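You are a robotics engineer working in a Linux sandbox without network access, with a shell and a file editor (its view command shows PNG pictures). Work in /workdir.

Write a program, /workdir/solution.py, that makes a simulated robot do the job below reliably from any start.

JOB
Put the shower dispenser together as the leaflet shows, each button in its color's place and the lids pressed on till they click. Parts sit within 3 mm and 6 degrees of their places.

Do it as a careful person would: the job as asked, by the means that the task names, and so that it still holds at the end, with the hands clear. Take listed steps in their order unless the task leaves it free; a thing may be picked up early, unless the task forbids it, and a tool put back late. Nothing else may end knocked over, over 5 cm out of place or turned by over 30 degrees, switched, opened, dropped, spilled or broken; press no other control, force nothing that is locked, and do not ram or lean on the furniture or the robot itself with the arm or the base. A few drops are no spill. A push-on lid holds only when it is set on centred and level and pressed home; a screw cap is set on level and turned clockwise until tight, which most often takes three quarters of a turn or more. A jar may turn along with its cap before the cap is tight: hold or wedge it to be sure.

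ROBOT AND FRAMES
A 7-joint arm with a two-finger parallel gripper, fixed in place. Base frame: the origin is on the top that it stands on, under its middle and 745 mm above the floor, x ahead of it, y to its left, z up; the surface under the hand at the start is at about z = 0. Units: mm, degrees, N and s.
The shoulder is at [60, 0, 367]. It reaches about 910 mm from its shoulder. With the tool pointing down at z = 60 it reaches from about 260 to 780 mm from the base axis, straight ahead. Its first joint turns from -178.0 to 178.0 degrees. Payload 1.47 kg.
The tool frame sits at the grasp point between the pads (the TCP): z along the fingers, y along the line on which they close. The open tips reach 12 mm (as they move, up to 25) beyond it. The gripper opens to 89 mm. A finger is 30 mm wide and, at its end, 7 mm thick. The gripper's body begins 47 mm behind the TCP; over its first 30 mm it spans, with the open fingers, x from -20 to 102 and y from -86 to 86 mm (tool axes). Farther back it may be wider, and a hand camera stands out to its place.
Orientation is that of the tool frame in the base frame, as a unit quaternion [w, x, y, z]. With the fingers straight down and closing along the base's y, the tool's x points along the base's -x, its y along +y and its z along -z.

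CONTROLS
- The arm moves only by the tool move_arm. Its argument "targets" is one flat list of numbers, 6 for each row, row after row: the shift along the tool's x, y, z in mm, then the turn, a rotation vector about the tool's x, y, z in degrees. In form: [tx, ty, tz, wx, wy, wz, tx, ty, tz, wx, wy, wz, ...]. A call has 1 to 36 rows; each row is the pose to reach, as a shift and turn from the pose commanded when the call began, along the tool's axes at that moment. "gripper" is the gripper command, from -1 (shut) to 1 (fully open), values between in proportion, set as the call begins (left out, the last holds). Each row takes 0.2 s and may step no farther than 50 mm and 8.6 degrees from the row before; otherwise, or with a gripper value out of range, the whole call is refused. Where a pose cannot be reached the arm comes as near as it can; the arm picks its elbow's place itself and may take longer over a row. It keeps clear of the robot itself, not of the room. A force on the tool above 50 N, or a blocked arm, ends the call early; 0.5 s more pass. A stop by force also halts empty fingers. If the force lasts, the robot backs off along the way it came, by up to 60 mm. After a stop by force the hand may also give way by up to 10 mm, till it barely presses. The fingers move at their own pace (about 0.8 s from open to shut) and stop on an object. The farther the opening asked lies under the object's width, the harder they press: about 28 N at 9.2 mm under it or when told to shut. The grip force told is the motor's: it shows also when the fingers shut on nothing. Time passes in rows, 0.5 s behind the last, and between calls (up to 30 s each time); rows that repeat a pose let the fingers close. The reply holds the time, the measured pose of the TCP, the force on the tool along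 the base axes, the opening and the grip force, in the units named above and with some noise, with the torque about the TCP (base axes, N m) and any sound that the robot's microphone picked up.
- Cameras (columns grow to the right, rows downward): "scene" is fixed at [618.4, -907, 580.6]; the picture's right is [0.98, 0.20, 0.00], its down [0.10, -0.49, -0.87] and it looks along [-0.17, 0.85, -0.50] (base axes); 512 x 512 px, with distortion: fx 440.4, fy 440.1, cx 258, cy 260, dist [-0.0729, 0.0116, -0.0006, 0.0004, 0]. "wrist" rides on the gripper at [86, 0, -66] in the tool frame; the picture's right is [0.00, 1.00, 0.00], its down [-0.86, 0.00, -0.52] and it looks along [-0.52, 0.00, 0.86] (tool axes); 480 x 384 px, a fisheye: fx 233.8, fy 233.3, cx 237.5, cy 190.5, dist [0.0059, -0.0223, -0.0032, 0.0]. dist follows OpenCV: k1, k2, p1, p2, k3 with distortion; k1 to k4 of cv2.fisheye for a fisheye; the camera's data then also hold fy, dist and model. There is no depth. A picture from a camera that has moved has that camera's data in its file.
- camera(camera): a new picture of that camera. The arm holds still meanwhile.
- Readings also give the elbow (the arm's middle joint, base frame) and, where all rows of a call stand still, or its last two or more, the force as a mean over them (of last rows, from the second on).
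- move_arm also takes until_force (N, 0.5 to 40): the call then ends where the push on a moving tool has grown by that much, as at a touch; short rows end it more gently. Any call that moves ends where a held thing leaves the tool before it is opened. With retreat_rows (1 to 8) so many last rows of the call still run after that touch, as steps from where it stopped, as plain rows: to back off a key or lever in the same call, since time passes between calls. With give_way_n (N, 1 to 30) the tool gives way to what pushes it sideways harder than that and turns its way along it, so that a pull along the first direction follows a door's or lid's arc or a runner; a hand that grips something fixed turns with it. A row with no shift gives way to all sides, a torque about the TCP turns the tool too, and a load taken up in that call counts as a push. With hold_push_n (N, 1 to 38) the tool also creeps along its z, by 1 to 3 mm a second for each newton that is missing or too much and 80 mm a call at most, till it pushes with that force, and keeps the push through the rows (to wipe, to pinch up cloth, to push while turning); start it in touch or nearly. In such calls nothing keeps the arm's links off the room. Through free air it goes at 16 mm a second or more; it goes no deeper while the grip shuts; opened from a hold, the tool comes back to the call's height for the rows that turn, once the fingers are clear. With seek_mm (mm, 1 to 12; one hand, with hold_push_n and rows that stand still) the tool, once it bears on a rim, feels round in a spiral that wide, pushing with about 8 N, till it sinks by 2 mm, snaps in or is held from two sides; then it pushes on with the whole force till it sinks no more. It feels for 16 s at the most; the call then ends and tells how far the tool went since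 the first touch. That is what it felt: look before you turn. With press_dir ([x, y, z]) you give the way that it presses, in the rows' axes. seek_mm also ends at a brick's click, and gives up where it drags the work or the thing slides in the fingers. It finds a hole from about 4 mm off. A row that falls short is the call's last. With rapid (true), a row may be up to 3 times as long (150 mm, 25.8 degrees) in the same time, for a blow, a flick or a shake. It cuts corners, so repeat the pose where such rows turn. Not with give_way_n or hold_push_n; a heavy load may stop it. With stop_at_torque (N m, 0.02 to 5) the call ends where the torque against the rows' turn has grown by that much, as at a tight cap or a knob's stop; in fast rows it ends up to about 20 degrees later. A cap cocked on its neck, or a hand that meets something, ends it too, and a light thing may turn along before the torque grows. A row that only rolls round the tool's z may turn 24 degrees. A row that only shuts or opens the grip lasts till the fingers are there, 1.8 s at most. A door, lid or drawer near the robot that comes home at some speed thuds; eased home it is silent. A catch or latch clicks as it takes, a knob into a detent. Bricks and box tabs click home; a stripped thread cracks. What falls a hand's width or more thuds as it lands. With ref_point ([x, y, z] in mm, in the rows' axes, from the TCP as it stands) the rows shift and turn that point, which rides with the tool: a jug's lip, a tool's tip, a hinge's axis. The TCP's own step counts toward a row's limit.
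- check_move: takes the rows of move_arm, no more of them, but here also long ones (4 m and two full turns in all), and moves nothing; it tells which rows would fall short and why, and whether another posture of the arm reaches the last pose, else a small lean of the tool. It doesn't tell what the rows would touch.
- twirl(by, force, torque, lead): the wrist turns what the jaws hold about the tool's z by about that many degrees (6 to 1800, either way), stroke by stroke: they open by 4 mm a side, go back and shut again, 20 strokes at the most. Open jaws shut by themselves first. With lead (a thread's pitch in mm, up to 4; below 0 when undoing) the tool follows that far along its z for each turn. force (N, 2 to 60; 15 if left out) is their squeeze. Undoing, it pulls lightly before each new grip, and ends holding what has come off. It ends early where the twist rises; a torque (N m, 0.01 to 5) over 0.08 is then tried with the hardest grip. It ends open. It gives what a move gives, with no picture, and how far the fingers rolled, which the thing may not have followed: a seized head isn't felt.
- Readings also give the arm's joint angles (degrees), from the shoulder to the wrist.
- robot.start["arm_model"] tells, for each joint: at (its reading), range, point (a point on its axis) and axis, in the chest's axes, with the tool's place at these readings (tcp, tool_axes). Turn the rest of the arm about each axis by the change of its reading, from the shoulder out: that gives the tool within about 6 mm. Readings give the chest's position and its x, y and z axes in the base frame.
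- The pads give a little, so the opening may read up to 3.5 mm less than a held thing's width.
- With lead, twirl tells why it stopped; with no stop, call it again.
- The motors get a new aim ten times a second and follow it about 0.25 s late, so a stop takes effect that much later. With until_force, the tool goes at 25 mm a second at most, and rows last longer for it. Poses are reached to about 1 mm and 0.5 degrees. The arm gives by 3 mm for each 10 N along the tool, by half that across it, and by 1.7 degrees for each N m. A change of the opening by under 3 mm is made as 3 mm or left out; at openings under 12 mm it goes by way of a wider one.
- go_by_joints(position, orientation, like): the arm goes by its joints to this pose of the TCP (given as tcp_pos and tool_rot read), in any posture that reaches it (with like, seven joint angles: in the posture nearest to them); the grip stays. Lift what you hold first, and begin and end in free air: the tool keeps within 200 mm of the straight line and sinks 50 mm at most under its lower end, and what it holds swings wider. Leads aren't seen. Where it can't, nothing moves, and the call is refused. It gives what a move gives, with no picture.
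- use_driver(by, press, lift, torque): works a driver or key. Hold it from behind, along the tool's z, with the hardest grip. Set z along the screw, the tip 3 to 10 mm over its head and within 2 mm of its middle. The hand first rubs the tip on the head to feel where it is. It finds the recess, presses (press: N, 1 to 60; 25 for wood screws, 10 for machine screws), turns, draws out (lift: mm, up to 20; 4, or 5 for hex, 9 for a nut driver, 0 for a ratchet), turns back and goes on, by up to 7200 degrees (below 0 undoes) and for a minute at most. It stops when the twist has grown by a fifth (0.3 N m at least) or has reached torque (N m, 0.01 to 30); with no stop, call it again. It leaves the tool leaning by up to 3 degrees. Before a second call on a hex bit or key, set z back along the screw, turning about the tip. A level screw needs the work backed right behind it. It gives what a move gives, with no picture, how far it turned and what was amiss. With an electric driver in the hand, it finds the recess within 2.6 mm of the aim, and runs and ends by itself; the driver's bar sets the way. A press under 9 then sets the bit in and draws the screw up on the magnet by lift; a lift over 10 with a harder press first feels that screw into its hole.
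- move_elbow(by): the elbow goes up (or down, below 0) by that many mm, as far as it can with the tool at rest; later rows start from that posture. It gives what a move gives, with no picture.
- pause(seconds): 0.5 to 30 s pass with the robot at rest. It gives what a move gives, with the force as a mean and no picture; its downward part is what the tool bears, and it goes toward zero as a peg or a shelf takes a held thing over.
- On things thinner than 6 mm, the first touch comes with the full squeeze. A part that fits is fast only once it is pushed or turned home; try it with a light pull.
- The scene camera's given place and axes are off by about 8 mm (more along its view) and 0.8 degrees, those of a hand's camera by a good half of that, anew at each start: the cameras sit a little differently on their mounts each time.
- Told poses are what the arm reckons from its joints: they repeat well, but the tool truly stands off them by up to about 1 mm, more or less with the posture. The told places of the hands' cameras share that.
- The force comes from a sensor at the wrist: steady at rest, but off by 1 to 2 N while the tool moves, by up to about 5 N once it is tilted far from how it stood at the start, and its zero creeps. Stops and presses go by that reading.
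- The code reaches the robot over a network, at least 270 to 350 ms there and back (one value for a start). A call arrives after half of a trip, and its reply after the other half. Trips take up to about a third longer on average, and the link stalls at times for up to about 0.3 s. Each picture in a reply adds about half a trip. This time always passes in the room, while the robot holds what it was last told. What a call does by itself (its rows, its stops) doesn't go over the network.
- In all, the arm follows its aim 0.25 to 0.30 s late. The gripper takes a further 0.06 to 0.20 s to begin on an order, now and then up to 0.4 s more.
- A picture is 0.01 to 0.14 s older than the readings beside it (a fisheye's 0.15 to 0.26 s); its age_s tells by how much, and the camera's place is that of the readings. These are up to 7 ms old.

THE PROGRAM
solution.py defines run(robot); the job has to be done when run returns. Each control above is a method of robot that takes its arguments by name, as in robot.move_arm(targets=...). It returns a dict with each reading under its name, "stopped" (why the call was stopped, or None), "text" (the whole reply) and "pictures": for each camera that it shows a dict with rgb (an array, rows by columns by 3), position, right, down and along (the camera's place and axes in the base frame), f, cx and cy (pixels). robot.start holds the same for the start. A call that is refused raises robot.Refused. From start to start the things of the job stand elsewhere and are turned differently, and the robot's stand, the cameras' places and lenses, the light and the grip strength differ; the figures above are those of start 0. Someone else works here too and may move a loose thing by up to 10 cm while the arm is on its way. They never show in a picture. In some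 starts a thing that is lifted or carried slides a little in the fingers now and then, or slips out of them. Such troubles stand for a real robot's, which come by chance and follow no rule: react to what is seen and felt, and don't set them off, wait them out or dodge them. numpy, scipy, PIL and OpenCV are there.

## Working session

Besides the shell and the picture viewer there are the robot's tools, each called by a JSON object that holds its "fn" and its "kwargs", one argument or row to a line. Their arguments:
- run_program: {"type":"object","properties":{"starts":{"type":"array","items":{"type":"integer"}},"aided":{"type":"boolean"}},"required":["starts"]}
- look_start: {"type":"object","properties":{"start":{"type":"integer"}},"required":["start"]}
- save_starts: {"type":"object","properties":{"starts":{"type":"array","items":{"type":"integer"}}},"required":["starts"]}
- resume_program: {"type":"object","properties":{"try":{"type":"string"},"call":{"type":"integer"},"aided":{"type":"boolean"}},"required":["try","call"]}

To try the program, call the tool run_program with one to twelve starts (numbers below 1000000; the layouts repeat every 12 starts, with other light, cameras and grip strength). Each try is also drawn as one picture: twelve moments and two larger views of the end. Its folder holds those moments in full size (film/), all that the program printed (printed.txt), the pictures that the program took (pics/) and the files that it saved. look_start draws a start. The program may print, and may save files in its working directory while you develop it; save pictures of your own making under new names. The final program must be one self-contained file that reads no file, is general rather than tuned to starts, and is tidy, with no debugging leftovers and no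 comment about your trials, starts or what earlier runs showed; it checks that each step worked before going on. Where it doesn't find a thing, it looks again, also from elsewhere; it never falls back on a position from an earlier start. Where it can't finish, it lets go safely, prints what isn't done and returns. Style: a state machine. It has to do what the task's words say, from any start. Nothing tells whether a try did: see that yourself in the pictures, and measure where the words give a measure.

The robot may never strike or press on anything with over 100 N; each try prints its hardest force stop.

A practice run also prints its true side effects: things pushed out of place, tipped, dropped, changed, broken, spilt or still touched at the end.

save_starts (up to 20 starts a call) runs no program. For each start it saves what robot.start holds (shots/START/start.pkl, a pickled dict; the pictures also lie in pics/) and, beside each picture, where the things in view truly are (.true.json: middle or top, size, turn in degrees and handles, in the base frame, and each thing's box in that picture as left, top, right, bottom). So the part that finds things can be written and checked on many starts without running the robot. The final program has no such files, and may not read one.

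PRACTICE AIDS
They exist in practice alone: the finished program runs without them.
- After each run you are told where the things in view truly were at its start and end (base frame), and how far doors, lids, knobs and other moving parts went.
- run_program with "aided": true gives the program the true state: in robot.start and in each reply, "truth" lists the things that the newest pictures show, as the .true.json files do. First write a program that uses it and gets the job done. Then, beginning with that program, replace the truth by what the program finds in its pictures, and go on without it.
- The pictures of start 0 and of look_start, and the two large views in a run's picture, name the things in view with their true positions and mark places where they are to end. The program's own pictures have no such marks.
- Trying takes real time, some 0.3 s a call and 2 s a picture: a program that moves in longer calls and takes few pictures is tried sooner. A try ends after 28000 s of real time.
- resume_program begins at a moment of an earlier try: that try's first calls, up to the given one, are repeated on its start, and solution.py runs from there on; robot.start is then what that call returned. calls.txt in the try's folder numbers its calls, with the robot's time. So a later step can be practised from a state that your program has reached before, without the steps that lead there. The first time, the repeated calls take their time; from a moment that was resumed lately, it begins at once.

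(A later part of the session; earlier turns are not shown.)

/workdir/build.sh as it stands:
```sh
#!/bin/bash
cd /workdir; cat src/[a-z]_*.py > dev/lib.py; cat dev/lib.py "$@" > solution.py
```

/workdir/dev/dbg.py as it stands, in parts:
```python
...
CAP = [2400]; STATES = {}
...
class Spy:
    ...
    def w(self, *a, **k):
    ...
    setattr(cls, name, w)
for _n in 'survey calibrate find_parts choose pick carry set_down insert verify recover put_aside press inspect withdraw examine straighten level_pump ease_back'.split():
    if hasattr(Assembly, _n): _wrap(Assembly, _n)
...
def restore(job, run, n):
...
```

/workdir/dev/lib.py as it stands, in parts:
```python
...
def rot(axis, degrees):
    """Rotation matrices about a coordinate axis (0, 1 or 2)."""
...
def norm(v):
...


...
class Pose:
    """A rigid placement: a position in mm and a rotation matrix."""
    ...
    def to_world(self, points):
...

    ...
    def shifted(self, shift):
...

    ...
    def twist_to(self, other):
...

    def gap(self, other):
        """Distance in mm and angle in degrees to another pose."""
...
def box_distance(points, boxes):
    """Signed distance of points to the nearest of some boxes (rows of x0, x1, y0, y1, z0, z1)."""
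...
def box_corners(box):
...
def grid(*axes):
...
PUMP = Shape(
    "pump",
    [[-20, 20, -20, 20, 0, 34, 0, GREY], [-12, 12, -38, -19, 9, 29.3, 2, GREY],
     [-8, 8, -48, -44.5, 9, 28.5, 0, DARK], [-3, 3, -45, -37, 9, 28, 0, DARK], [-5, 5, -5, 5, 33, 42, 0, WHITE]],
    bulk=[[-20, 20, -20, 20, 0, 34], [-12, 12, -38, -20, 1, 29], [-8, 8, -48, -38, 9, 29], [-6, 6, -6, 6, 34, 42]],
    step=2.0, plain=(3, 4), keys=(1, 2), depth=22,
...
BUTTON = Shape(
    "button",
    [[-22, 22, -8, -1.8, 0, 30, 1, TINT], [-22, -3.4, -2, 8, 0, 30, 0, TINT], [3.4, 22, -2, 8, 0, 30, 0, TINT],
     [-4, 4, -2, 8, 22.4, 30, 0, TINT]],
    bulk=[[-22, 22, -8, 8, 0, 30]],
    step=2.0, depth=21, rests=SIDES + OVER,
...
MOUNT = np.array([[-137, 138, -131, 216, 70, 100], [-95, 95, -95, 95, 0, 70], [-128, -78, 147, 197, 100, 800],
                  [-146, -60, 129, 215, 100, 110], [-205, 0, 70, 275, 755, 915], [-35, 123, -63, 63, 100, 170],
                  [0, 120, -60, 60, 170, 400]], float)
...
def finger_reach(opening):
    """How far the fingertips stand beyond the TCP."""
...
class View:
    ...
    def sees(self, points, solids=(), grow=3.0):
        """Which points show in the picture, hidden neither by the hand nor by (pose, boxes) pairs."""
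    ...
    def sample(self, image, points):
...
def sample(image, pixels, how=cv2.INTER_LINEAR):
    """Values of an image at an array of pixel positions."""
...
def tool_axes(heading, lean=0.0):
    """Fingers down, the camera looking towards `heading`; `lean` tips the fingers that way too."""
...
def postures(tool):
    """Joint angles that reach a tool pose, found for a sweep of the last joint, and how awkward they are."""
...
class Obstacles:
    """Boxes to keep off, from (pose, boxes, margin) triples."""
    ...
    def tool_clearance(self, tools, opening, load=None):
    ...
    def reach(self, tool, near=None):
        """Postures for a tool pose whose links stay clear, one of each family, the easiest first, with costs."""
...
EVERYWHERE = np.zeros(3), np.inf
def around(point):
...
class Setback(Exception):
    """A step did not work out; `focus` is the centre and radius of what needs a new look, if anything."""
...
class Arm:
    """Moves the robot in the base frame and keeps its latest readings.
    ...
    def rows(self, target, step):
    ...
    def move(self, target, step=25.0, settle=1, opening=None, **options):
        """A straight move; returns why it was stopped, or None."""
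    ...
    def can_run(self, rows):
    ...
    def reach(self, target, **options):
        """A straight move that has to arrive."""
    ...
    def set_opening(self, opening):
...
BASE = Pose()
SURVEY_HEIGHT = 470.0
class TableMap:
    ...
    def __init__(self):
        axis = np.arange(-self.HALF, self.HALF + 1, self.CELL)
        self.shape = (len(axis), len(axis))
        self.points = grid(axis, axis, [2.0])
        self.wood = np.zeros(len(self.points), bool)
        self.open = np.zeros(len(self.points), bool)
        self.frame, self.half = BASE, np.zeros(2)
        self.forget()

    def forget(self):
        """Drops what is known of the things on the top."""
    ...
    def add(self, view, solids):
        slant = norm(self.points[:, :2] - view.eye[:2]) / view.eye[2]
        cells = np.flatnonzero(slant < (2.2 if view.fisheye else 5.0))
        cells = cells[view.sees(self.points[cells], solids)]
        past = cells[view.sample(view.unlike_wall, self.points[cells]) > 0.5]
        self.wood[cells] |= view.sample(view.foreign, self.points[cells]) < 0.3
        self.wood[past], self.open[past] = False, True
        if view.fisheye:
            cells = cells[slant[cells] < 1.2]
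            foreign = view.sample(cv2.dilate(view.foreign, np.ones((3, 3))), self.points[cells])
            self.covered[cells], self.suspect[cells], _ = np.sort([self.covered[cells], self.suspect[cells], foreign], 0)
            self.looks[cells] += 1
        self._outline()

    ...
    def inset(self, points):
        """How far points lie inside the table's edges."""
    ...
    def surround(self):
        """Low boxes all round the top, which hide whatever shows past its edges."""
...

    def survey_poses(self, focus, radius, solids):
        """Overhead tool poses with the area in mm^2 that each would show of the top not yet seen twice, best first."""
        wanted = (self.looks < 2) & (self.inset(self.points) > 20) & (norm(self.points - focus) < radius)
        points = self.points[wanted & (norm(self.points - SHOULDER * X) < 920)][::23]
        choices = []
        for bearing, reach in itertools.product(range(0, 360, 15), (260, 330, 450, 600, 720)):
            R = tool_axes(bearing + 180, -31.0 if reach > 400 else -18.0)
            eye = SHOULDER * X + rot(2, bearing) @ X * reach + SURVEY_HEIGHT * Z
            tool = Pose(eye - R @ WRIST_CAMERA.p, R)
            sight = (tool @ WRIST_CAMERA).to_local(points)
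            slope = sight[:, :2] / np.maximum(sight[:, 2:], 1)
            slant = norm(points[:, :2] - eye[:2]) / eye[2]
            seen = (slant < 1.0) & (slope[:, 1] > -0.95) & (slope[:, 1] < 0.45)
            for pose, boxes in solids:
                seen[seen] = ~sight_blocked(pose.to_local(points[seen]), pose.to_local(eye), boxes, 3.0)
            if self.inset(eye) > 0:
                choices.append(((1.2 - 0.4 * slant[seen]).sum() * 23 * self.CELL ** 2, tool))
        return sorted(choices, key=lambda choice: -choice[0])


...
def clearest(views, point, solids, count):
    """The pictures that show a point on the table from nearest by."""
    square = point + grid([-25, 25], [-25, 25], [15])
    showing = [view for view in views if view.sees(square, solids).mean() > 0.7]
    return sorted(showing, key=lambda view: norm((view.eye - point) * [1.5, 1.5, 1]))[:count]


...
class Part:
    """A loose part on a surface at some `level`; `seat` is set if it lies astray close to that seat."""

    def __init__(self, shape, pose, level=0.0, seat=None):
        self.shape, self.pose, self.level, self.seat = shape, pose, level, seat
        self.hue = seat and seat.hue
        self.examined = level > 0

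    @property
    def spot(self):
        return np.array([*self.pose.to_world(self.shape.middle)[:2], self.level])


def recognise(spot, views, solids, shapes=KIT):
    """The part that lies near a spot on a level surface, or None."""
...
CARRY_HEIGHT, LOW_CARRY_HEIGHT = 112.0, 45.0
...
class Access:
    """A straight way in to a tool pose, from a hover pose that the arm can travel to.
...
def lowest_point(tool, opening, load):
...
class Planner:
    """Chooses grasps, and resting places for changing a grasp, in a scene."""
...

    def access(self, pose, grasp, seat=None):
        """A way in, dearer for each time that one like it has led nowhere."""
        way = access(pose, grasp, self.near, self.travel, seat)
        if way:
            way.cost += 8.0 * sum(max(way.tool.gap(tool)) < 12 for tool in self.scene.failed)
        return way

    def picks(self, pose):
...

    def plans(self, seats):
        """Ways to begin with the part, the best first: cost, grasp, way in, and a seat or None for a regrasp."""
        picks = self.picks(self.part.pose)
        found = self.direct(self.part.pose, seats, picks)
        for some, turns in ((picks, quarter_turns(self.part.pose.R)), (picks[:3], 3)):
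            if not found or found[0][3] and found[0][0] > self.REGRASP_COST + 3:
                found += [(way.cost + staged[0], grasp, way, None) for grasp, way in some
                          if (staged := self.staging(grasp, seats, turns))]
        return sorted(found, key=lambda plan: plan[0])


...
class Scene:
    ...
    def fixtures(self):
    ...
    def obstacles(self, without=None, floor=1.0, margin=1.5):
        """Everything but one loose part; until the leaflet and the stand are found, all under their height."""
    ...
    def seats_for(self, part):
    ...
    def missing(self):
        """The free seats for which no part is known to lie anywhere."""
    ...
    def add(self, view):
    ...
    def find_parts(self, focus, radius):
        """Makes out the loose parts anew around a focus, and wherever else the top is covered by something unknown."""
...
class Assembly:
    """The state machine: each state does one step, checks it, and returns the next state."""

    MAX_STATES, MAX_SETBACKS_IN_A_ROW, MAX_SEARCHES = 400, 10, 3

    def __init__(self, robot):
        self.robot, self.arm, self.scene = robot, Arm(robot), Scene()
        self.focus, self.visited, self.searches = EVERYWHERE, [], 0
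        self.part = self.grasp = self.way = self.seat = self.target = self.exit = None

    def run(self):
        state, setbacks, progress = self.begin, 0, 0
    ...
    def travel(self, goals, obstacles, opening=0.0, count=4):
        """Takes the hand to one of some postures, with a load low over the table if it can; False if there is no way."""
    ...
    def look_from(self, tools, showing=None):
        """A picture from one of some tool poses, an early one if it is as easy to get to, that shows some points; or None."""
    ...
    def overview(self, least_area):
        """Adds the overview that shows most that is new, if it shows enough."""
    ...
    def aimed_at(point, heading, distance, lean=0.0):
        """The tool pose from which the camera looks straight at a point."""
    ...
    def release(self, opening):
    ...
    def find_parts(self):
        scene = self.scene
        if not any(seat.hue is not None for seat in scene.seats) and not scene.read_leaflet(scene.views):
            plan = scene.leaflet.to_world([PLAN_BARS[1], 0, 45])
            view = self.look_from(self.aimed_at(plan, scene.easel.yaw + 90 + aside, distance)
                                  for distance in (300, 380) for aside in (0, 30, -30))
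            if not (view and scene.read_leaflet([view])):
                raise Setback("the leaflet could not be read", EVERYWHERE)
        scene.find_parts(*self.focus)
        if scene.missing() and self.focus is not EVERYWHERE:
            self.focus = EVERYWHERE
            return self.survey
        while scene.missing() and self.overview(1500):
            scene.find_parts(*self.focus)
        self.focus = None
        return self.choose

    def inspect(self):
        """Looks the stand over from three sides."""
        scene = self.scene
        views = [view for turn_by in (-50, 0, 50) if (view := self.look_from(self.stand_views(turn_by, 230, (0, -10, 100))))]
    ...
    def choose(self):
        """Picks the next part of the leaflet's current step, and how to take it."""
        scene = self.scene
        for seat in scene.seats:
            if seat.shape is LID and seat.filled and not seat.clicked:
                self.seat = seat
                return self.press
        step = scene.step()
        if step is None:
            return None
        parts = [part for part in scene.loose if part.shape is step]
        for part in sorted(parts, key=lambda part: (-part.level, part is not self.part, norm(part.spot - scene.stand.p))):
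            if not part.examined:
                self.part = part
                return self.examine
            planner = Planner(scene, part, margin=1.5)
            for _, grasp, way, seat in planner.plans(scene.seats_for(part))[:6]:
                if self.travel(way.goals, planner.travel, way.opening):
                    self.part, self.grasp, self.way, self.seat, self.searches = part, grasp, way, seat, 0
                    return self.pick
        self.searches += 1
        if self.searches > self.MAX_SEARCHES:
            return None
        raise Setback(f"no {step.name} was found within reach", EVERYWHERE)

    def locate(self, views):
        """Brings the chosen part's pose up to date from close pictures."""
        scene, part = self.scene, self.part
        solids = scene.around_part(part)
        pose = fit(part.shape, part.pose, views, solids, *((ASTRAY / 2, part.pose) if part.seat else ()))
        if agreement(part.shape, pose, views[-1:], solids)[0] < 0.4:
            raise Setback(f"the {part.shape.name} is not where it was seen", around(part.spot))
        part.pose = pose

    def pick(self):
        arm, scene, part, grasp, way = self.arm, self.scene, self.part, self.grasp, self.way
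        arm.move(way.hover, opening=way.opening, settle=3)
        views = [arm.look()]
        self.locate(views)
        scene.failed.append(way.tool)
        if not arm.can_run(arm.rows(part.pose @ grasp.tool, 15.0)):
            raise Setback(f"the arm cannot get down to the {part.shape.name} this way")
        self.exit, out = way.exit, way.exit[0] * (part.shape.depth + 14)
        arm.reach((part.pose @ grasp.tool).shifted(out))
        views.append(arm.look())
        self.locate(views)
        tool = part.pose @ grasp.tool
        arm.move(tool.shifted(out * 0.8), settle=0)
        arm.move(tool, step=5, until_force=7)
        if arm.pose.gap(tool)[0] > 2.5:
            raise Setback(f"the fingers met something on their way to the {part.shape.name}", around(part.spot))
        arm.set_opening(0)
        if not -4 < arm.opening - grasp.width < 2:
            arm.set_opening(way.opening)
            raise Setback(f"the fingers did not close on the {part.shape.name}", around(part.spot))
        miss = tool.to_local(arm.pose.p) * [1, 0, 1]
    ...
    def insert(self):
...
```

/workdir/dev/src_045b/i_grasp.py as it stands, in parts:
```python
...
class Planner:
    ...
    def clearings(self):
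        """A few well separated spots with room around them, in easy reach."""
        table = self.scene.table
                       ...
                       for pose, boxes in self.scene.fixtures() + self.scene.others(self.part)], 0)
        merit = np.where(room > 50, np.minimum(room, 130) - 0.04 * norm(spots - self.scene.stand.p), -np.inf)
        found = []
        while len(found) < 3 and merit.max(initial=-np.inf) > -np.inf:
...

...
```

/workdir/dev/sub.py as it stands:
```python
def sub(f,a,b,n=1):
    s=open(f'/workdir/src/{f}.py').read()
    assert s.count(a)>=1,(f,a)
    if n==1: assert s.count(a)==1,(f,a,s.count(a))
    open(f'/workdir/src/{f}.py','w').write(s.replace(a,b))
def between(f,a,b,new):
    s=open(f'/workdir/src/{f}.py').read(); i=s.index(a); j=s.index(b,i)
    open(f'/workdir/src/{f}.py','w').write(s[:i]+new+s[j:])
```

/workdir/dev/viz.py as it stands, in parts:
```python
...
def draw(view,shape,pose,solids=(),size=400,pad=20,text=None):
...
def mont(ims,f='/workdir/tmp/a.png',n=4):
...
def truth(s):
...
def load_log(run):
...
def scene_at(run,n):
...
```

```bash
cd /workdir/dev && cat > t84.py <<'EOF'
from viz import *
rng=np.random.default_rng(0); tot=[]
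plate=MOUNT[:1].copy(); plate[0,4]=0
for s in range(12):
    T=[t for t in truth(s) if t['name'] not in ('leaflet','dispenser stand')]
    seen=[]
    for t in T:
        if all(norm(np.array(t['centre'])-u['centre'])>20 for u in seen): seen.append(t)
    row=[]
    for t in seen:
        if 'chamber' in t['name'] and 'lid' not in t['name']: continue
        a=rng.uniform(0,2*np.pi,2000); d=rng.uniform(50,100,2000)
        p=np.array(t['centre'])+np.stack([d*np.cos(a),d*np.sin(a),0*a],1); p[:,2]=30
        flat=np.array([[-137,138,-131,216,-1000,1000.]])
        dist=box_distance(p,flat)
        ok=norm(p[:,:2])>95+30
        f=[(dist[ok]<k).mean() for k in (15,0,-15,-30)]
        tot.append(f)
        if f[0]>0: row.append(f"{t['name'][:6]}{tuple(int(v) for v in t['centre'][:2])} {np.round(f,2)}")
    print(s,len(seen),*row)
print(np.sum(tot,0)/144)
EOF
python3 t84.py
```

```text
0 12 pump(166, 87) [0.36 0.28 0.2  0.11] orange(184, 224) [0.2  0.12 0.04 0.01] pump(106, 272) [0.26 0.16 0.08 0.02]
1 12 orange(-25, 270) [0.31 0.22 0.11 0.04] pump(91, 237) [0.4  0.32 0.24 0.16]
2 12 pump(76, -215) [0.11 0.04 0.   0.  ] pump(203, -136) [0.16 0.07 0.02 0.  ] green (183, -4) [0.24 0.16 0.04 0.  ]
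3 12 pump(186, 195) [0.26 0.17 0.08 0.02] pump(95, 280) [0.25 0.14 0.06 0.01]
4 12 pump(249, 5) [0. 0. 0. 0.]
5 12 pump(230, 106) [0.06 0.01 0.   0.  ] orange(130, 315) [0.03 0.   0.   0.  ] pump(-184, 304) [0.01 0.   0.   0.  ] pump(-95, 280) [0.23 0.13 0.05 0.01]
6 12 pump(186, -70) [0.27 0.18 0.07 0.02] pump(249, 112) [0. 0. 0. 0.] chambe(124, -225) [0.05 0.01 0.   0.  ]
7 12 chambe(175, 130) [0.4  0.34 0.23 0.12]
8 12 purple(193, 189) [0.24 0.14 0.06 0.02] green (244, 97) [0.02 0.   0.   0.  ]
9 12 pump(159, 208) [0.3  0.24 0.17 0.09] orange(-14, 229) [0.51 0.44 0.37 0.29] pump(45, 277) [0.28 0.17 0.08 0.02] purple(144, 287) [0.1  0.04 0.01 0.  ] pump(-79, 288) [0.18 0.08 0.02 0.  ]
10 12 orange(-99, 265) [0.27 0.18 0.09 0.03] pump(32, 295) [0.14 0.06 0.01 0.  ] green (-161, 180) [0.35 0.27 0.19 0.11]
11 11 orange(-138, 309) [0.04 0.   0.   0.  ] pump(-64, 252) [0.41 0.34 0.24 0.12]
[0.04 0.03 0.02 0.01]
```

```bash
cd /workdir/dev && cat > t85.py <<'EOF'
from viz import *
L=load_log('046_start69'); ims=[]
pump=Pose.flat(70,178,51)@Pose((0,14,0)); btn=Pose.flat(-14,229,179)
for e in L:
    v=e['view']
    if e['n']<40: continue
    a=v.sees(pump.to_world(PUMP.corners),[(BASE,MOUNT)],0).mean(); b=v.sees(btn.to_world(BUTTON.corners),[(BASE,MOUNT)],0).mean()
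    if a>0.1 or b>0.3:
        print(e['n'],e['where'],v.eye.round(),f'{a:.2f} {b:.2f}')
        if a>0.2: ims.append(draw(v,PUMP,pump,[(BASE,MOUNT)],size=300,pad=70,text=str(e['n'])))
        elif 169<e['n']<222: ims.append(draw(v,BUTTON,btn,[(BASE,MOUNT)],size=300,pad=70,text=str(e['n'])))
mont(ims[:15],n=5)
EOF
python3 t85.py
```

```text
40 ['pick', 'run'] [130. 358.  87.] 0.97 0.88
43 ['recover', 'run'] [121. 405. 169.] 1.00 1.00
45 ['look_from', 'overview'] [227. 286. 475.] 0.05 1.00
80 ['look_from', 'overview'] [ 63. 330. 475.] 0.05 1.00
82 ['look_from', 'overview'] [-54. 435. 476.] 0.10 1.00
104 ['look_from', 'examine'] [-115.  290.  220.] 0.10 1.00
106 ['look_from', 'examine'] [ 59. 437. 220.] 0.90 1.00
109 ['pick', 'run'] [ 55. 402. 201.] 0.85 1.00
112 ['pick', 'run'] [ 54. 379. 118.] 0.47 0.56
117 ['carry', 'run'] [ 56. 403. 202.] 0.72 1.00
138 ['look_from', 'examine'] [ 55. 263. 249.] 0.05 1.00
140 ['look_from', 'examine'] [-43. 484. 267.] 0.88 0.88
143 ['pick', 'run'] [-54. 413. 200.] 0.90 1.00
146 ['pick', 'run'] [-60. 389. 118.] 1.00 0.84
151 ['carry', 'run'] [-56. 412. 202.] 0.90 1.00
180 ['look_from', 'overview'] [130. 251. 475.] 0.05 1.00
182 ['look_from', 'overview'] [227. 285. 475.] 0.05 1.00
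208 ['look_from', 'overview'] [ 62. 331. 475.] 0.05 1.00
210 ['look_from', 'overview'] [-54. 435. 475.] 0.10 1.00
230 ['look_from', 'overview'] [130. 251. 475.] 0.05 1.00
232 ['look_from', 'overview'] [228. 285. 475.] 0.05 1.00
256 ['look_from', 'overview'] [ 62. 331. 475.] 0.05 1.00
262 ['look_from', 'overview'] [-54. 435. 475.] 0.10 1.00
281 ['look_from', 'overview'] [130. 251. 475.] 0.05 1.00
283 ['look_from', 'overview'] [228. 285. 475.] 0.05 1.00
305 ['look_from', 'overview'] [ 63. 331. 475.] 0.05 1.00
307 ['look_from', 'overview'] [-53. 435. 475.] 0.10 1.00
```

View /workdir/tmp/a.png

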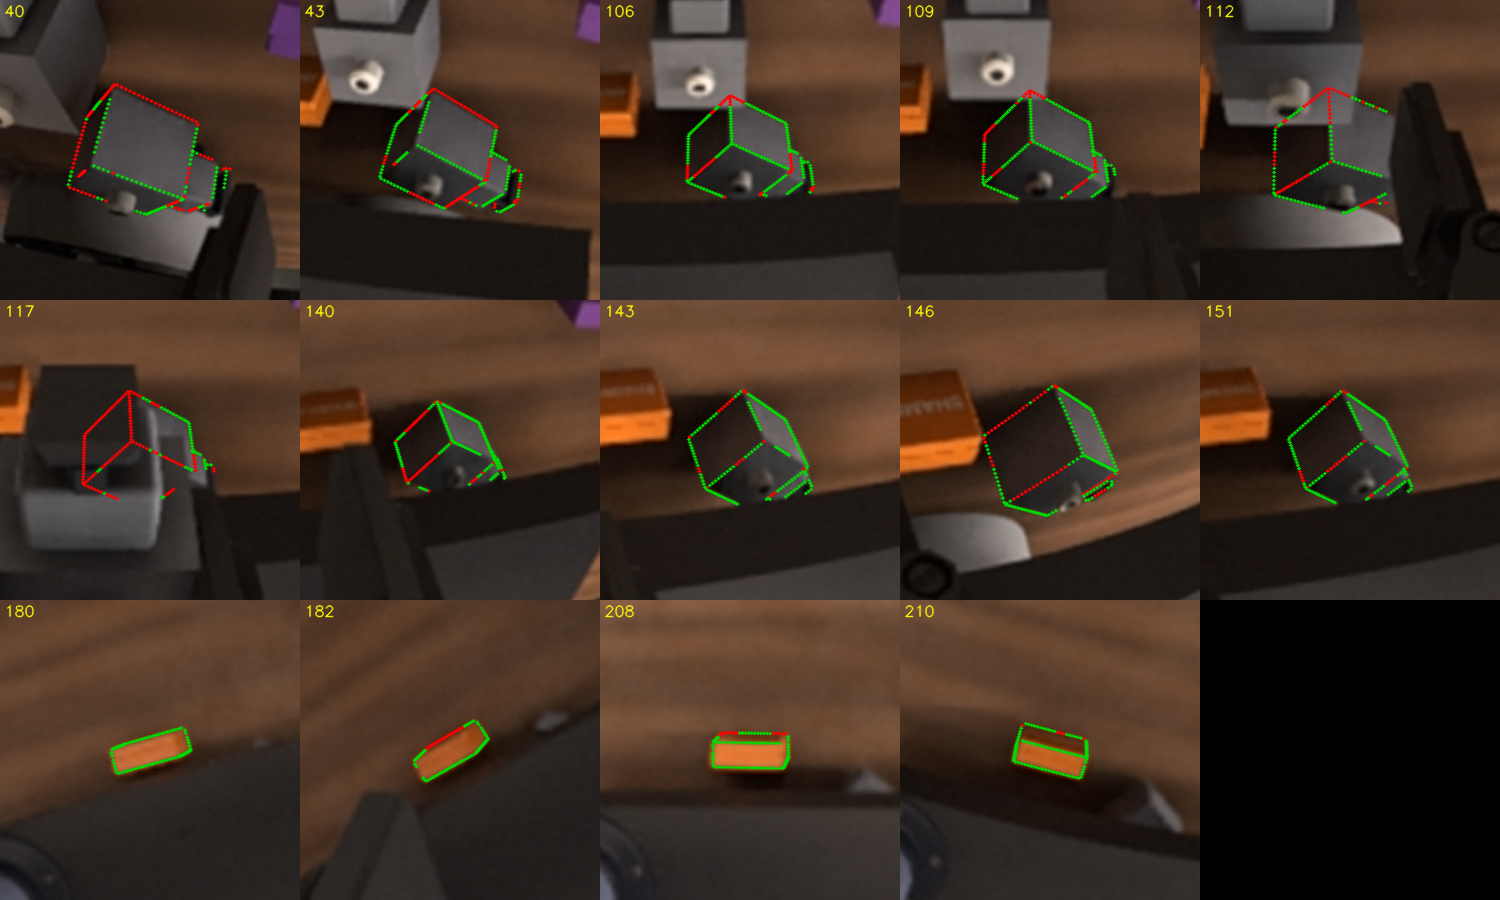

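```bash
cd /workdir/dev && cat > t86.py <<'EOF'
from viz import *
L=load_log('046_start69')
sc=scene_at('046_start69',169)
for e in L:
    if 169<e['n']<=210 and e['where'][-1] in('overview','run') and e['where'][0] in('look_from','recover'): sc.add(e['view']); print(e['n'],e['where'],e['view'].eye.round())
t=sc.table; p=np.array([-14,229,0.])
near=np.flatnonzero((abs(t.points[:,0]-p[0])<40)&(abs(t.points[:,1]-p[1])<22))
n=len(np.unique(t.points[near,0]))
print(np.unique(t.points[near,1])); print(t.covered[near].reshape(n,-1).T.round(1)); print(t.suspect[near].reshape(n,-1).T.round(1)); print(t.looks[near].reshape(n,-1).T.astype(int))
solids=sc.fixtures()+[t.surround()]
vs=clearest(sc.views,p,solids,3); print([v.eye.round() for v in vs])
r=recognise(p,vs,solids); print(r and (r.shape.name,r.spot,r.pose.yaw))
for v in sc.views:
    if v.sees(p[None],solids)[0]: print(v.eye.round(), v.sample(v.chroma,p+[[0,0,30]]), v.sample(v.bare,p+[[0,0,30]]), v.sample(v.vivid,p+[[0,0,30],[0,8,15]]), v.sample(v.foreign,p+[[0,0,30],[0,8,15]]))
EOF
python3 t86.py
```

```text
171 ['recover', 'run'] [242. 208. 222.]
173 ['look_from', 'overview'] [450. 223. 475.]
175 ['look_from', 'overview'] [640. 153. 475.]
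180 ['look_from', 'overview'] [130. 251. 475.]
182 ['look_from', 'overview'] [227. 285. 475.]
191 ['look_from', 'overview'] [-260.  -83.  475.]
193 ['look_from', 'overview'] [-167. -127.  475.]
203 ['look_from', 'overview'] [380.  83. 475.]
205 ['look_from', 'overview'] [379. -88. 474.]
208 ['look_from', 'overview'] [ 62. 331. 475.]
210 ['look_from', 'overview'] [-54. 435. 475.]
[210. 215. 220. 225. 230. 235. 240. 245. 250.]
[[0.  0.  0.9 1.  1.  1.  1.  1.  1.  1.  1.  0.4 0.  0.  0.  0. ]
 [0.  0.1 1.  1.  1.  1.  1.  1.  1.  1.  1.  1.  0.4 0.  0.  0. ]
 [0.  0.  1.  1.  1.  1.  1.  1.  1.  1.  1.  1.  0.9 0.  0.  0. ]
 [0.  0.  1.  1.  1.  1.  1.  1.  1.  1.  1.  1.  1.  0.  0.  0. ]
 [0.  0.  0.9 1.  1.  1.  1.  1.  1.  1.  1.  1.  1.  0.  0.  0. ]
 [0.  0.  0.5 1.  1.  1.  1.  1.  1.  1.  1.  1.  0.7 0.  0.  0. ]
 [0.  0.  0.  0.  0.2 0.6 0.6 0.4 0.2 0.1 0.3 0.3 0.  0.  0.  0. ]
 [0.  0.  0.  0.  0.  0.  0.  0.  0.  0.  0.  0.  0.  0.  0.  0. ]
 [0.  0.  0.  0.  0.  0.  0.  0.  0.  0.  0.  0.  0.  0.  0.  0. ]]
[[0.  0.9 1.  1.  1.  1.  1.  1.  1.  1.  1.  1.  0.8 0.  0.  0.1]
 [0.3 0.9 1.  1.  1.  1.  1.  1.  1.  1.  1.  1.  0.5 0.  0.  0. ]
 [0.3 0.9 1.  1.  1.  1.  1.  1.  1.  1.  1.  1.  1.  0.  0.  0. ]
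 [0.2 1.  1.  1.  1.  1.  1.  1.  1.  1.  1.  1.  1.  0.1 0.  0. ]
 [0.  1.  1.  1.  1.  1.  1.  1.  1.  1.  1.  1.  1.  0.  0.  0. ]
 [0.  0.4 1.  1.  1.  1.  1.  1.  1.  1.  1.  1.  0.9 0.  0.  0. ]
 [0.  0.  0.  0.4 0.7 1.  0.9 0.9 0.8 0.7 0.8 0.6 0.  0.  0.  0. ]
 [0.  0.  0.  0.  0.  0.  0.  0.  0.  0.  0.  0.  0.  0.  0.  0. ]
 [0.  0.  0.  0.  0.  0.  0.  0.  0.  0.  0.  0.  0.  0.  0.  0. ]]
[[2 3 3 3 3 3 3 3 3 3 3 2 2 2 2 2]
 [3 3 4 4 4 4 4 4 4 4 4 4 4 4 4 3]
 [3 3 4 4 4 4 4 4 4 4 4 4 4 4 4 4]
 [3 3 4 4 4 4 4 4 4 4 4 4 4 4 4 4]
 [3 3 3 4 4 4 4 4 4 4 4 4 4 4 4 4]
 [3 3 4 4 4 4 4 4 4 4 4 4 4 4 4 4]
 [4 4 4 4 4 4 4 4 4 4 4 4 4 4 4 4]
 [4 4 4 4 4 4 4 4 4 4 4 4 4 4 4 4]
 [4 4 4 4 4 4 4 4 4 4 4 4 4 4 4 4]]
[]
None
[130. 251. 475.] [[ 1.22 -0.04  4.71]] [[0.64 0.04 4.26]] [1. 1.] [1. 1.]
[227. 285. 475.] [[ 1.38 -0.09  4.52]] [[0.66 0.04 4.14]] [1. 1.] [1. 1.]
[ 62. 331. 475.] [[ 1.36 -0.15  4.8 ]] [[0.64 0.05 4.24]] [1. 1.] [1. 1.]
[-54. 435. 475.] [[ 1.64 -0.32  4.56]] [[0.66 0.05 4.02]] [1. 1.] [1. 1.]
```

```bash
cd /workdir && cp -r src dev/src_046 && cat dev/tw_s.py && python3 - <<'EOF'
import sys; sys.path.insert(0,'dev')
from sub import *
sub('h_find','''    """The pictures that show a point on the table from nearest by."""
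    square = point + grid([-25, 25], [-25, 25], [15])
    showing = [view for view in views if view.sees(square, solids).mean() > 0.7]
    return sorted(showing, key=lambda view: norm((view.eye - point) * [1.5, 1.5, 1]))[:count]
''','''    """The pictures that show a point on the table from nearest by; those that show little round it come last."""
    square = point + grid([-25, 0, 25], [-25, 0, 25], [15])
    shares = {view: share for view in views if (share := view.sees(square, solids).mean()) > 0.5}
    return sorted(shares, key=lambda view: (shares[view] < 0.75, norm((view.eye - point) * [1.5, 1.5, 1])))[:count]
''')
sub('f_table','''        self.frame, self.half = BASE, np.zeros(2)
        self.forget()
''','''        self.under_plate = box_distance(self.points + MOUNT[0, 4] * Z, MOUNT[:1]) < 10
        self.frame, self.half = BASE, np.zeros(2)
        self.forget()
''')
sub('f_table','''            cells = cells[slant[cells] < 1.2]
''','''            cells = cells[(slant[cells] < 1.2) | self.under_plate[cells] & (view.eye[2] < SURVEY_HEIGHT / 2)]
''')
sub('f_table','''    def survey_poses(self''','''    def plate_edges(self, focus):
        """Points under the edges of the robot's plate, the nearest to a focus first, each with the heading to look in by."""
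        x0, x1, y0, y1 = MOUNT[0, :4] + [30, -30, 30, -30]
        edges = [((x, y), heading) for y, heading in ((y0, 90), (y1, -90)) for x in np.linspace(x0, x1, 3)]
        edges += [((x, y), heading) for x, heading in ((x0, 0), (x1, 180)) for y in np.linspace(y0, y1, 3)]
        edges = [(np.array([*point, 15]), heading) for point, heading in edges]
        return sorted([edge for edge in edges if self.inset(edge[0]) > 0], key=lambda edge: norm(edge[0] - focus))

    def survey_poses(self''')
sub('i_grasp','''    def plans(self, seats):''','''    def hauling(self):
        """The best way to reach in for the part along the table, from where it can be drawn into the open; or None."""
        pose, found = self.part.pose, []
        corners, middle = pose.to_world(self.shape.corners), pose.to_world(box_corners(self.shape.grips[0][1]).mean(0))
        for heading, lean, beyond in grid(pose.yaw + np.arange(0, 360, 15), [60, 69], [12, 5, -2]):
            R, ahead = tool_axes(heading, lean), rot(2, heading) @ X
            across = (corners - middle) @ R[:, 1]
            tips = (middle + beyond * ahead + R[:, 1] * (across.max() + across.min()) / 2) * [1, 1, 0] + 20 * Z
            tool = Pose(tips - R[:, 2] * finger_reach(40), R)
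            line = [tool.shifted(-back * ahead) for back in np.linspace(0, 80, 5)]
            rise = CARRY_HEIGHT + 8 - lowest_point(tool, 0, None)
            line += [line[-1].shifted(height * Z) for height in np.linspace(20, rise, 6)]
            if np.ptp(across) < Arm.WIDE - 8 and min(self.near.tool_clearance(line, width) for width in (16, Arm.WIDE)) > 0:
                askew = np.abs(R[:, 1] @ pose.R).max()
                found += [(cost + (12 - beyond) / 3 + 15 * (1 - askew) + self.penalty(tool), outer, tool, line[-1])
                          for q, cost in self.near.reach(tool) if (outer := self.travel.reach(line[-1], q))]
        cost, goals, tool, hover = min(found, key=lambda way: way[0], default=[None] * 4)
        return tool and Access(tool, hover, Arm.WIDE, goals, cost)

    def plans(self, seats):''')
sub('i_grasp','''    def access(self, pose, grasp, seat=None):
        """A way in, dearer for each time that one like it has led nowhere."""
        way = access(pose, grasp, self.near, self.travel, seat)
        if way:
            way.cost += 8.0 * sum(max(way.tool.gap(tool)) < 12 for tool in self.scene.failed)
        return way
''','''    def penalty(self, tool):
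        """A tool pose is dearer for each time that one like it has led nowhere."""
        return 8.0 * sum(max(tool.gap(other)) < 12 for other in self.scene.failed)

    def access(self, pose, grasp, seat=None):
        way = access(pose, grasp, self.near, self.travel, seat)
        if way:
            way.cost += self.penalty(way.tool)
        return way
''')
EOF
./build.sh dev/dbg.py && cd dev && cat > t87.py <<'EOF'
from viz import *
L=load_log('046_start69')
sc=scene_at('046_start69',169); sc.loose=[p for p in sc.loose]
print(sc.table.plate_edges(np.array([159,208,0])))
part=Part(PUMP,Pose.flat(70,178,51)@Pose((0,14,0))); sc.loose.append(part)
pl=Planner(sc,part,1.5); t=time.time(); print(len(pl.plans(sc.seats_for(part)))); w=pl.hauling(); print(time.time()-t)
if w: print(w.tool.p,w.tool.R[:,2],w.hover.p,w.cost,w.goals)
EOF
python3 t87.py
```

```text
def tweak(job):
    s = job.robot.start
    restore(job, '039_start55', 258)
    CAP[0] = s["time_s"] + 75
    def show(tag):
        job.robot.camera(camera='scene'); T = list(job.robot.truth or [])
        job.robot.camera(camera='wrist'); T += list(job.robot.truth or [])
        st = [t for t in T if t['name'] == 'dispenser stand'][0]; S = Pose.flat(*st['centre'][:2], st['yaw'])
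        seen = set()
        for t in T:
            c = S.to_local(np.array(t['centre'], float))
            if t['name'] in ('pump', 'purple button') and abs(c[0]) < 30 and abs(c[1]) < 80 and t['name'] not in seen:
                seen.add(t['name']); log('     TRUTH', tag, t['name'], c, 'tilt', t['tilt'], 'yaw', round(wrap(t['yaw'] - st['yaw']), 1), t.get('size'))
    mv, sh = Arm.move, Arm.shift
    def move(self, *a, **k):
        r = mv(self, *a, **k)
        if self.pose.p[2] < 175 and self.robot.n > 264: show('m')
        return r
    def shift(self, *a, **k):
        r = sh(self, *a, **k); show('s'); return r
    Arm.move, Arm.shift = move, shift
[(array([108., 186.,  15.]), -90), (array([108., 186.,  15.]), 180), (array([  0.5, 186. ,  15. ]), -90), (array([108. ,  42.5,  15. ]), 180), (array([-107.,  186.,   15.]), -90), (array([-107.,  186.,   15.]), 0), (array([ 108., -101.,   15.]), 90), (array([ 108., -101.,   15.]), 180), (array([-107. ,   42.5,   15. ]), 0), (array([   0.5, -101. ,   15. ]), 90), (array([-107., -101.,   15.]), 90), (array([-107., -101.,   15.]), 0)]
0
0.5232524871826172
```

```bash
cd /workdir/dev && cat > t88.py <<'EOF'
from viz import *
sc=scene_at('046_start69',169)
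part=Part(PUMP,Pose.flat(70,178,51)@Pose((0,14,0))); sc.loose.append(part)
pl=Planner(sc,part,1.5); pose=part.pose
corners, middle = pose.to_world(PUMP.corners), pose.to_world(box_corners(PUMP.grips[0][1]).mean(0))
names=['ground','mount','leaflet','easel','stand']+['x']*2+[p.shape.name+str(p.spot[:2].round()) for p in sc.loose if p is not part]+['walls']
for heading, lean, beyond in grid([-114,-99,-90,-84,-69], [60,65,69], [5, -2]):
    R, ahead = tool_axes(heading, lean), rot(2, heading) @ X
    across = (corners - middle) @ R[:, 1]
    tips = (middle + beyond * ahead + R[:, 1] * (across.max() + across.min()) / 2) * [1, 1, 0] + 20 * Z
    tool = Pose(tips - R[:, 2] * finger_reach(40), R)
    line = [tool.shifted(-back * ahead) for back in np.linspace(0, 80, 5)]
    c={n:min(Obstacles([s]).tool_clearance(line,w) for w in (16,88.9)) for n,s in zip(names,pl.near.solids)}
    print(heading,lean,beyond,f'{np.ptp(across):.0f}',{n:round(float(v),1) for n,v in c.items() if v<3},[round(float(x[1]),1) for x in pl.near.reach(tool)],len(postures(tool)[0]))
EOF
python3 t88.py
```

```text
-114 60 5 73 {'ground': -34.6, 'mount': -10.1, 'button[144. 287.]': -17.0} [0.0, 2.3, 2.6] 104
-114 60 -2 73 {'ground': -34.6, 'mount': -6.6, 'button[144. 287.]': -13.7} [0.0, 2.3, 2.9] 102
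-114 65 5 73 {'ground': -45.1, 'mount': -3.1, 'button[144. 287.]': -10.7} [0.9, 3.0, 5.4] 97
-114 65 -2 73 {'ground': -45.1, 'mount': -0.2, 'button[196. 369.]': 2.0, 'button[144. 287.]': -13.0} [1.5, 3.4, 7.1] 96
-114 69 5 73 {'ground': -53.2, 'mount': 2.3, 'button[196. 369.]': -4.5, 'button[144. 287.]': -15.1} [3.3, 5.1] 86
-114 69 -2 73 {'ground': -53.2, 'button[196. 369.]': -6.4, 'button[144. 287.]': -16.2} [4.7, 6.4] 86
-99 60 5 73 {'ground': -34.6, 'mount': 2.8, 'button[144. 287.]': -11.4} [0.3, 2.9, 4.4] 110
-99 60 -2 73 {'ground': -34.6, 'button[144. 287.]': -14.9} [0.8, 3.5, 5.5] 104
-99 65 5 73 {'ground': -45.1, 'leaflet': 2.8, 'button[144. 287.]': -14.0} [3.8, 6.8] 96
-99 65 -2 73 {'ground': -45.1, 'leaflet': -3.2, 'easel': -0.7, 'button[144. 287.]': -16.4} [] 96
-99 69 5 73 {'ground': -53.2, 'leaflet': 2.4, 'button[144. 287.]': -16.2} [] 88
-99 69 -2 73 {'ground': -53.2, 'leaflet': -4.0, 'easel': -0.3, 'button[144. 287.]': -16.4} [] 84
-90 60 5 70 {'ground': -34.6, 'button[-15. 227.]': -1.1, 'button[144. 287.]': -5.3} [0.6, 4.2, 4.9] 109
-90 60 -2 70 {'ground': -34.6, 'leaflet': 0.6, 'button[-15. 227.]': -1.1, 'button[144. 287.]': -4.3} [1.3, 5.3, 6.0] 107
-90 65 5 70 {'ground': -45.1, 'leaflet': -0.8, 'easel': 1.3, 'button[-15. 227.]': -3.2, 'button[144. 287.]': -5.3} [] 100
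-90 65 -2 70 {'ground': -45.1, 'leaflet': -6.8, 'easel': -2.5, 'button[-15. 227.]': -1.1, 'button[144. 287.]': -5.3} [] 94
-90 69 5 70 {'ground': -53.2, 'leaflet': -1.3, 'easel': 2.5, 'button[-15. 227.]': -4.0, 'button[144. 287.]': -7.5} [] 86
-90 69 -2 70 {'ground': -53.2, 'leaflet': -7.8, 'easel': -4.1, 'button[-15. 227.]': -1.1, 'button[144. 287.]': -8.1} [] 82
-84 60 5 68 {'ground': -34.6, 'button[-15. 227.]': -7.3, 'button[144. 287.]': 1.1} [0.6, 4.7, 4.8] 108
-84 60 -2 68 {'ground': -34.6, 'leaflet': 0.4, 'button[-15. 227.]': -7.8, 'button[144. 287.]': 2.3} [1.3, 5.4, 6.0] 104
-84 65 5 68 {'ground': -45.1, 'leaflet': -1.0, 'easel': 1.1, 'button[-15. 227.]': -7.8, 'button[144. 287.]': 0.8} [] 94
-84 65 -2 68 {'ground': -45.1, 'leaflet': -7.0, 'easel': -2.7, 'button[-15. 227.]': -7.8, 'button[144. 287.]': 1.9} [] 94
-84 69 5 68 {'ground': -53.2, 'leaflet': -1.4, 'easel': 2.3, 'button[-15. 227.]': -8.2, 'button[144. 287.]': 0.8} [] 86
-84 69 -2 68 {'ground': -53.2, 'leaflet': -8.0, 'easel': -4.2, 'button[-15. 227.]': -7.8, 'button[144. 287.]': 0.8} [] 82
-69 60 5 58 {'ground': -34.6, 'mount': -5.0, 'button[-15. 227.]': -17.6} [0.3, 3.5] 104
-69 60 -2 58 {'ground': -34.6, 'mount': -0.7, 'button[-15. 227.]': -18.9} [0.9, 4.4] 104
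-69 65 5 58 {'ground': -45.1, 'mount': 0.5, 'button[-15. 227.]': -19.3} [3.7] 96
-69 65 -2 58 {'ground': -45.1, 'button[-15. 227.]': -19.2} [] 92
-69 69 5 58 {'ground': -53.2, 'button[-15. 227.]': -20.3} [] 84
-69 69 -2 58 {'ground': -53.2, 'button[-15. 227.]': -19.2} [] 82
```

```bash
cd /workdir/dev && sed -i 's/R, ahead = tool_axes(heading, lean), rot/R, ahead = tool_axes(heading + 180, -lean), rot/' t88.py ../src/i_grasp.py && python3 t88.py
```

```text
-114 60 5 73 {'mount': -19.4, 'button[144. 287.]': -7.3} [0.7, 1.9, 2.4, 4.1] 100
-114 60 -2 73 {'mount': -12.9, 'button[144. 287.]': -10.1} [0.7, 2.2, 2.5, 4.2] 98
-114 65 5 73 {'mount': -14.5, 'button[144. 287.]': -16.9} [1.4, 3.3, 4.4, 6.2] 93
-114 65 -2 73 {'mount': -7.5, 'button[196. 369.]': 2.9, 'button[144. 287.]': -17.7} [1.8, 3.6] 92
-114 69 5 73 {'mount': -9.7, 'button[196. 369.]': -3.5, 'button[144. 287.]': -18.0} [3.4, 5.1] 82
-114 69 -2 73 {'mount': -3.5, 'button[196. 369.]': -5.5, 'button[144. 287.]': -18.0} [4.7, 6.4] 82
-99 60 5 73 {'mount': -0.2, 'button[144. 287.]': -11.4} [1.5, 3.4, 3.4, 5.9] 103
-99 60 -2 73 {'button[144. 287.]': -14.9} [2.3, 4.2, 4.6, 7.0] 97
-99 65 5 73 {'button[144. 287.]': -14.0} [5.4, 8.3] 89
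-99 65 -2 73 {'button[144. 287.]': -16.4} [] 89
-99 69 5 73 {'button[144. 287.]': -16.2} [] 81
-99 69 -2 73 {'button[144. 287.]': -16.4} [] 77
-90 60 5 70 {'button[-15. 227.]': -1.1, 'button[144. 287.]': -5.3} [3.0, 4.9, 5.4, 8.0] 100
-90 60 -2 70 {'button[-15. 227.]': -1.1, 'button[144. 287.]': -4.3} [4.3, 5.5, 6.3, 8.2] 98
-90 65 5 70 {'button[-15. 227.]': -3.2, 'button[144. 287.]': -5.3} [] 92
-90 65 -2 70 {'button[-15. 227.]': -1.1, 'button[144. 287.]': -5.3} [] 86
-90 69 5 70 {'button[-15. 227.]': -4.0, 'button[144. 287.]': -7.5} [] 78
-90 69 -2 70 {'button[-15. 227.]': -1.1, 'button[144. 287.]': -8.1} [] 74
-84 60 5 68 {'button[-15. 227.]': -7.3, 'button[144. 287.]': 1.1} [3.6, 5.5] 101
-84 60 -2 68 {'button[-15. 227.]': -7.8, 'button[144. 287.]': 2.3} [5.0, 7.0] 97
-84 65 5 68 {'button[-15. 227.]': -7.8, 'button[144. 287.]': 0.8} [] 87
-84 65 -2 68 {'button[-15. 227.]': -7.8, 'button[144. 287.]': 1.9} [] 87
-84 69 5 68 {'button[-15. 227.]': -8.2, 'button[144. 287.]': 0.8} [] 79
-84 69 -2 68 {'leaflet': 3.0, 'button[-15. 227.]': -7.8, 'button[144. 287.]': 0.8} [] 75
-69 60 5 58 {'mount': -10.6, 'button[-15. 227.]': -17.6} [2.5, 4.1] 100
-69 60 -2 58 {'mount': -4.1, 'button[-15. 227.]': -18.9} [3.5, 5.2] 100
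-69 65 5 58 {'mount': -5.6, 'button[-15. 227.]': -19.3} [] 92
-69 65 -2 58 {'mount': 0.9, 'button[-15. 227.]': -19.2} [] 88
-69 69 5 58 {'mount': -1.9, 'button[-15. 227.]': -20.3} [] 80
-69 69 -2 58 {'button[-15. 227.]': -19.2} [] 78
```

```bash
cd /workdir && python3 - <<'EOF'
import sys; sys.path.insert(0,'dev')
from sub import *
a=open('src/i_grasp.py').read()
i=a.index('    def hauling(self):'); j=a.index('    def plans(self, seats):')
a=a[:i]+'''    def hauling(self):
        """The best way to reach in for the part along the table, so as to draw it into the open; or None."""
        pose, everything, found = self.part.pose, self.scene.obstacles(margin=1.0), []
        middle = pose.to_world(box_corners(self.shape.grips[0][1]).mean(0))
        for heading, lean, beyond in grid(pose.yaw + np.arange(0, 360, 5), [60, 69], [12, 5, -2]):
            R, ahead = tool_axes(heading + 180, -lean), rot(2, heading) @ X
            across = (pose.to_world(self.shape.corners) - middle) @ R[:, 1]
            tips = (middle + beyond * ahead + R[:, 1] * (across.max() + across.min()) / 2) * [1, 1, 0] + 20 * Z
            tool, opening = Pose(tips - R[:, 2] * finger_reach(40), R), min(np.ptp(across) + 10, Arm.WIDE)
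            line = [tool.shifted(-back * ahead) for back in np.linspace(0, 80, 5)]
            line += [line[-1].shifted(up * Z) for up in np.linspace(20, CARRY_HEIGHT + 8, 6)]
            if everything.tool_clearance(line, opening) > 0 and self.near.tool_clearance(line[:5], 16) > 0:
                cost = (12 - beyond) / 3 + 15 * (1 - np.abs(R[:, 1] @ pose.R).max()) + self.penalty(tool)
                found += [Access(tool, line[-1], opening, goals, cost + effort)
                          for q, effort in self.near.reach(tool) if (goals := self.travel.reach(line[-1], q))]
        return min(found, key=lambda way: way.cost, default=None)

'''+a[j:]
open('src/i_grasp.py','w').write(a)
sub('i_grasp','''        merit = np.where(room > 50,''','''        for other in self.scene.loose:
            room[other.stuck & (norm(spots - other.spot) < 300)] = 0
        merit = np.where(room > 50,''')
sub('h_find','''    """A loose part on a surface at some `level`; `seat` is set if it lies astray close to that seat."""''',
'''    """A loose part on a surface at some `level`; `seat` is set if it lies astray close to that seat.

    It is `stuck` if it cannot be picked where it lies."""''')
sub('h_find','''        self.examined = level > 0
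''','''        self.examined, self.stuck = level > 0, False
''')
sub('k_job','''            planner = Planner(scene, part, margin=1.5)
            for _, grasp, way, seat in planner.plans(scene.seats_for(part))[:6]:
                if self.travel(way.goals, planner.travel, way.opening):
                    self.part, self.grasp, self.way, self.seat, self.searches = part, grasp, way, seat, 0
                    return self.pick
        self.searches += 1
        if self.searches > self.MAX_SEARCHES:
            return None
        raise Setback(f"no {step.name} was found within reach", EVERYWHERE)
''','''            planner = Planner(scene, part, margin=1.5)
            plans = planner.plans(scene.seats_for(part))
            part.stuck = not plans and not part.level
            if self.approach(planner, plans):
                self.searches = 0
                return self.pick
        return self.free

    def approach(self, planner, plans):
        """Takes the hand over a part for the first of some plans that it can get to; False if there is none."""
        for _, grasp, way, seat in plans[:6]:
            if self.travel(way.goals, planner.travel, way.opening):
                self.part, self.grasp, self.way, self.seat = planner.part, grasp, way, seat
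                return True
        return False

    def free(self):
        """Goes to draw out a part that cannot be picked where it lies, or to clear a neighbour out of the way for that."""
        scene, step = self.scene, self.scene.step()
        for part in [part for part in scene.loose if part.stuck and part.shape is step]:
            planner = Planner(scene, part, margin=1.5)
            if (way := planner.hauling()) and self.approach(planner, [(way.cost, None, way, None)]):
                return self.haul
            neighbours = [other for other in scene.loose if not other.stuck and norm(other.spot - part.spot) < 220]
            for other in sorted(neighbours, key=lambda other: norm(other.spot - part.spot)):
                if not other.examined:
                    self.part = other
                    return self.examine
                planner = Planner(scene, other, margin=1.5)
                if self.approach(planner, planner.plans([])):
                    return self.pick
        self.searches += 1
        if self.searches > self.MAX_SEARCHES:
            return None
        raise Setback(f"no {step.name} was found within reach", EVERYWHERE)

    def haul(self):
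        """Reaches in along the table, draws the chosen part out, and has it looked for there."""
        arm, way = self.arm, self.way
        outside = way.hover.shifted((way.tool.p - way.hover.p) * Z)
        self.scene.failed.append(way.tool)
        arm.move(way.hover, opening=way.opening, settle=3)
        if not arm.can_run(arm.rows(outside, 15.0) + [arm.pose.twist_to(way.tool)]):
            raise Setback(f"the arm cannot get in to the {self.part.shape.name} this way")
        self.exit = Z, way.hover.p[2]
        arm.move(outside, until_force=7)
        if arm.pose.gap(outside)[0] < 5:
            arm.move(way.tool, step=5, until_force=7)
            arm.set_opening(0)
            arm.move(outside, step=8)
        self.release(way.opening)
        self.focus = around(way.tool.p)
        return self.recover
''')
sub('k_job','''        while scene.missing() and self.overview(1500):
            scene.find_parts(*self.focus)
''','''        while scene.missing() and self.overview(1500):
            scene.find_parts(*self.focus)
        for point, heading in scene.table.plate_edges(self.part.spot if self.part else scene.stand.p):
            if scene.missing() and (view := self.look_from(
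                    self.aimed_at(point, heading + aside, *stance) for aside in (0, 25, -25) for stance in ((290, 20), (260, 12)))):
                scene.add(view)
                scene.find_parts(*self.focus)
''')
EOF
sed -i 's/withdraw examine straighten/withdraw free haul examine straighten/' dev/dbg.py
./build.sh dev/dbg.py && cd dev && python3 t87.py
```

```text
[(array([108., 186.,  15.]), -90), (array([108., 186.,  15.]), 180), (array([  0.5, 186. ,  15. ]), -90), (array([108. ,  42.5,  15. ]), 180), (array([-107.,  186.,   15.]), -90), (array([-107.,  186.,   15.]), 0), (array([ 108., -101.,   15.]), 90), (array([ 108., -101.,   15.]), 180), (array([-107. ,   42.5,   15. ]), 0), (array([   0.5, -101. ,   15. ]), 90), (array([-107., -101.,   15.]), 90), (array([-107., -101.,   15.]), 0)]
0
0.8568909168243408
```

```bash
cd /workdir && python3 - <<'EOF'
import sys; sys.path.insert(0,'dev')
from sub import *
sub('k_job','''        scene, step = self.scene, self.scene.step()
        for part in [part''','''        scene, step = self.scene, self.scene.step()
        if self.searches >= self.MAX_SEARCHES:
            return None
        for part in [part''')
sub('k_job','''        self.searches += 1
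        if self.searches > self.MAX_SEARCHES:
            return None
        raise Setback(f"no {step.name}''','''        self.searches += 1
        raise Setback(f"no {step.name}''')
sub('k_job','''        self.scene.failed.append(way.tool)
        arm.move(way.hover, opening=way.opening, settle=3)
        if not arm.can_run(arm.rows(outside''','''        self.scene.failed.append(way.tool)
        self.searches += 1
        arm.move(way.hover, opening=way.opening, settle=3)
        if not arm.can_run(arm.rows(outside''')
sub('k_job','400, 10, 3','400, 10, 5')
EOF
cat > dev/tw_u.py <<'EOF'
def tweak(job):
    restore(job, '046_start69', 169)
    CAP[0] = job.robot.start["time_s"] + 700
    v = Assembly.verify
    def verify(self):
        r = v(self); CAP[0] = 0; return r
    Assembly.verify = verify
EOF
./build.sh dev/dbg.py dev/tw_u.py
```

```text
(no output)
```

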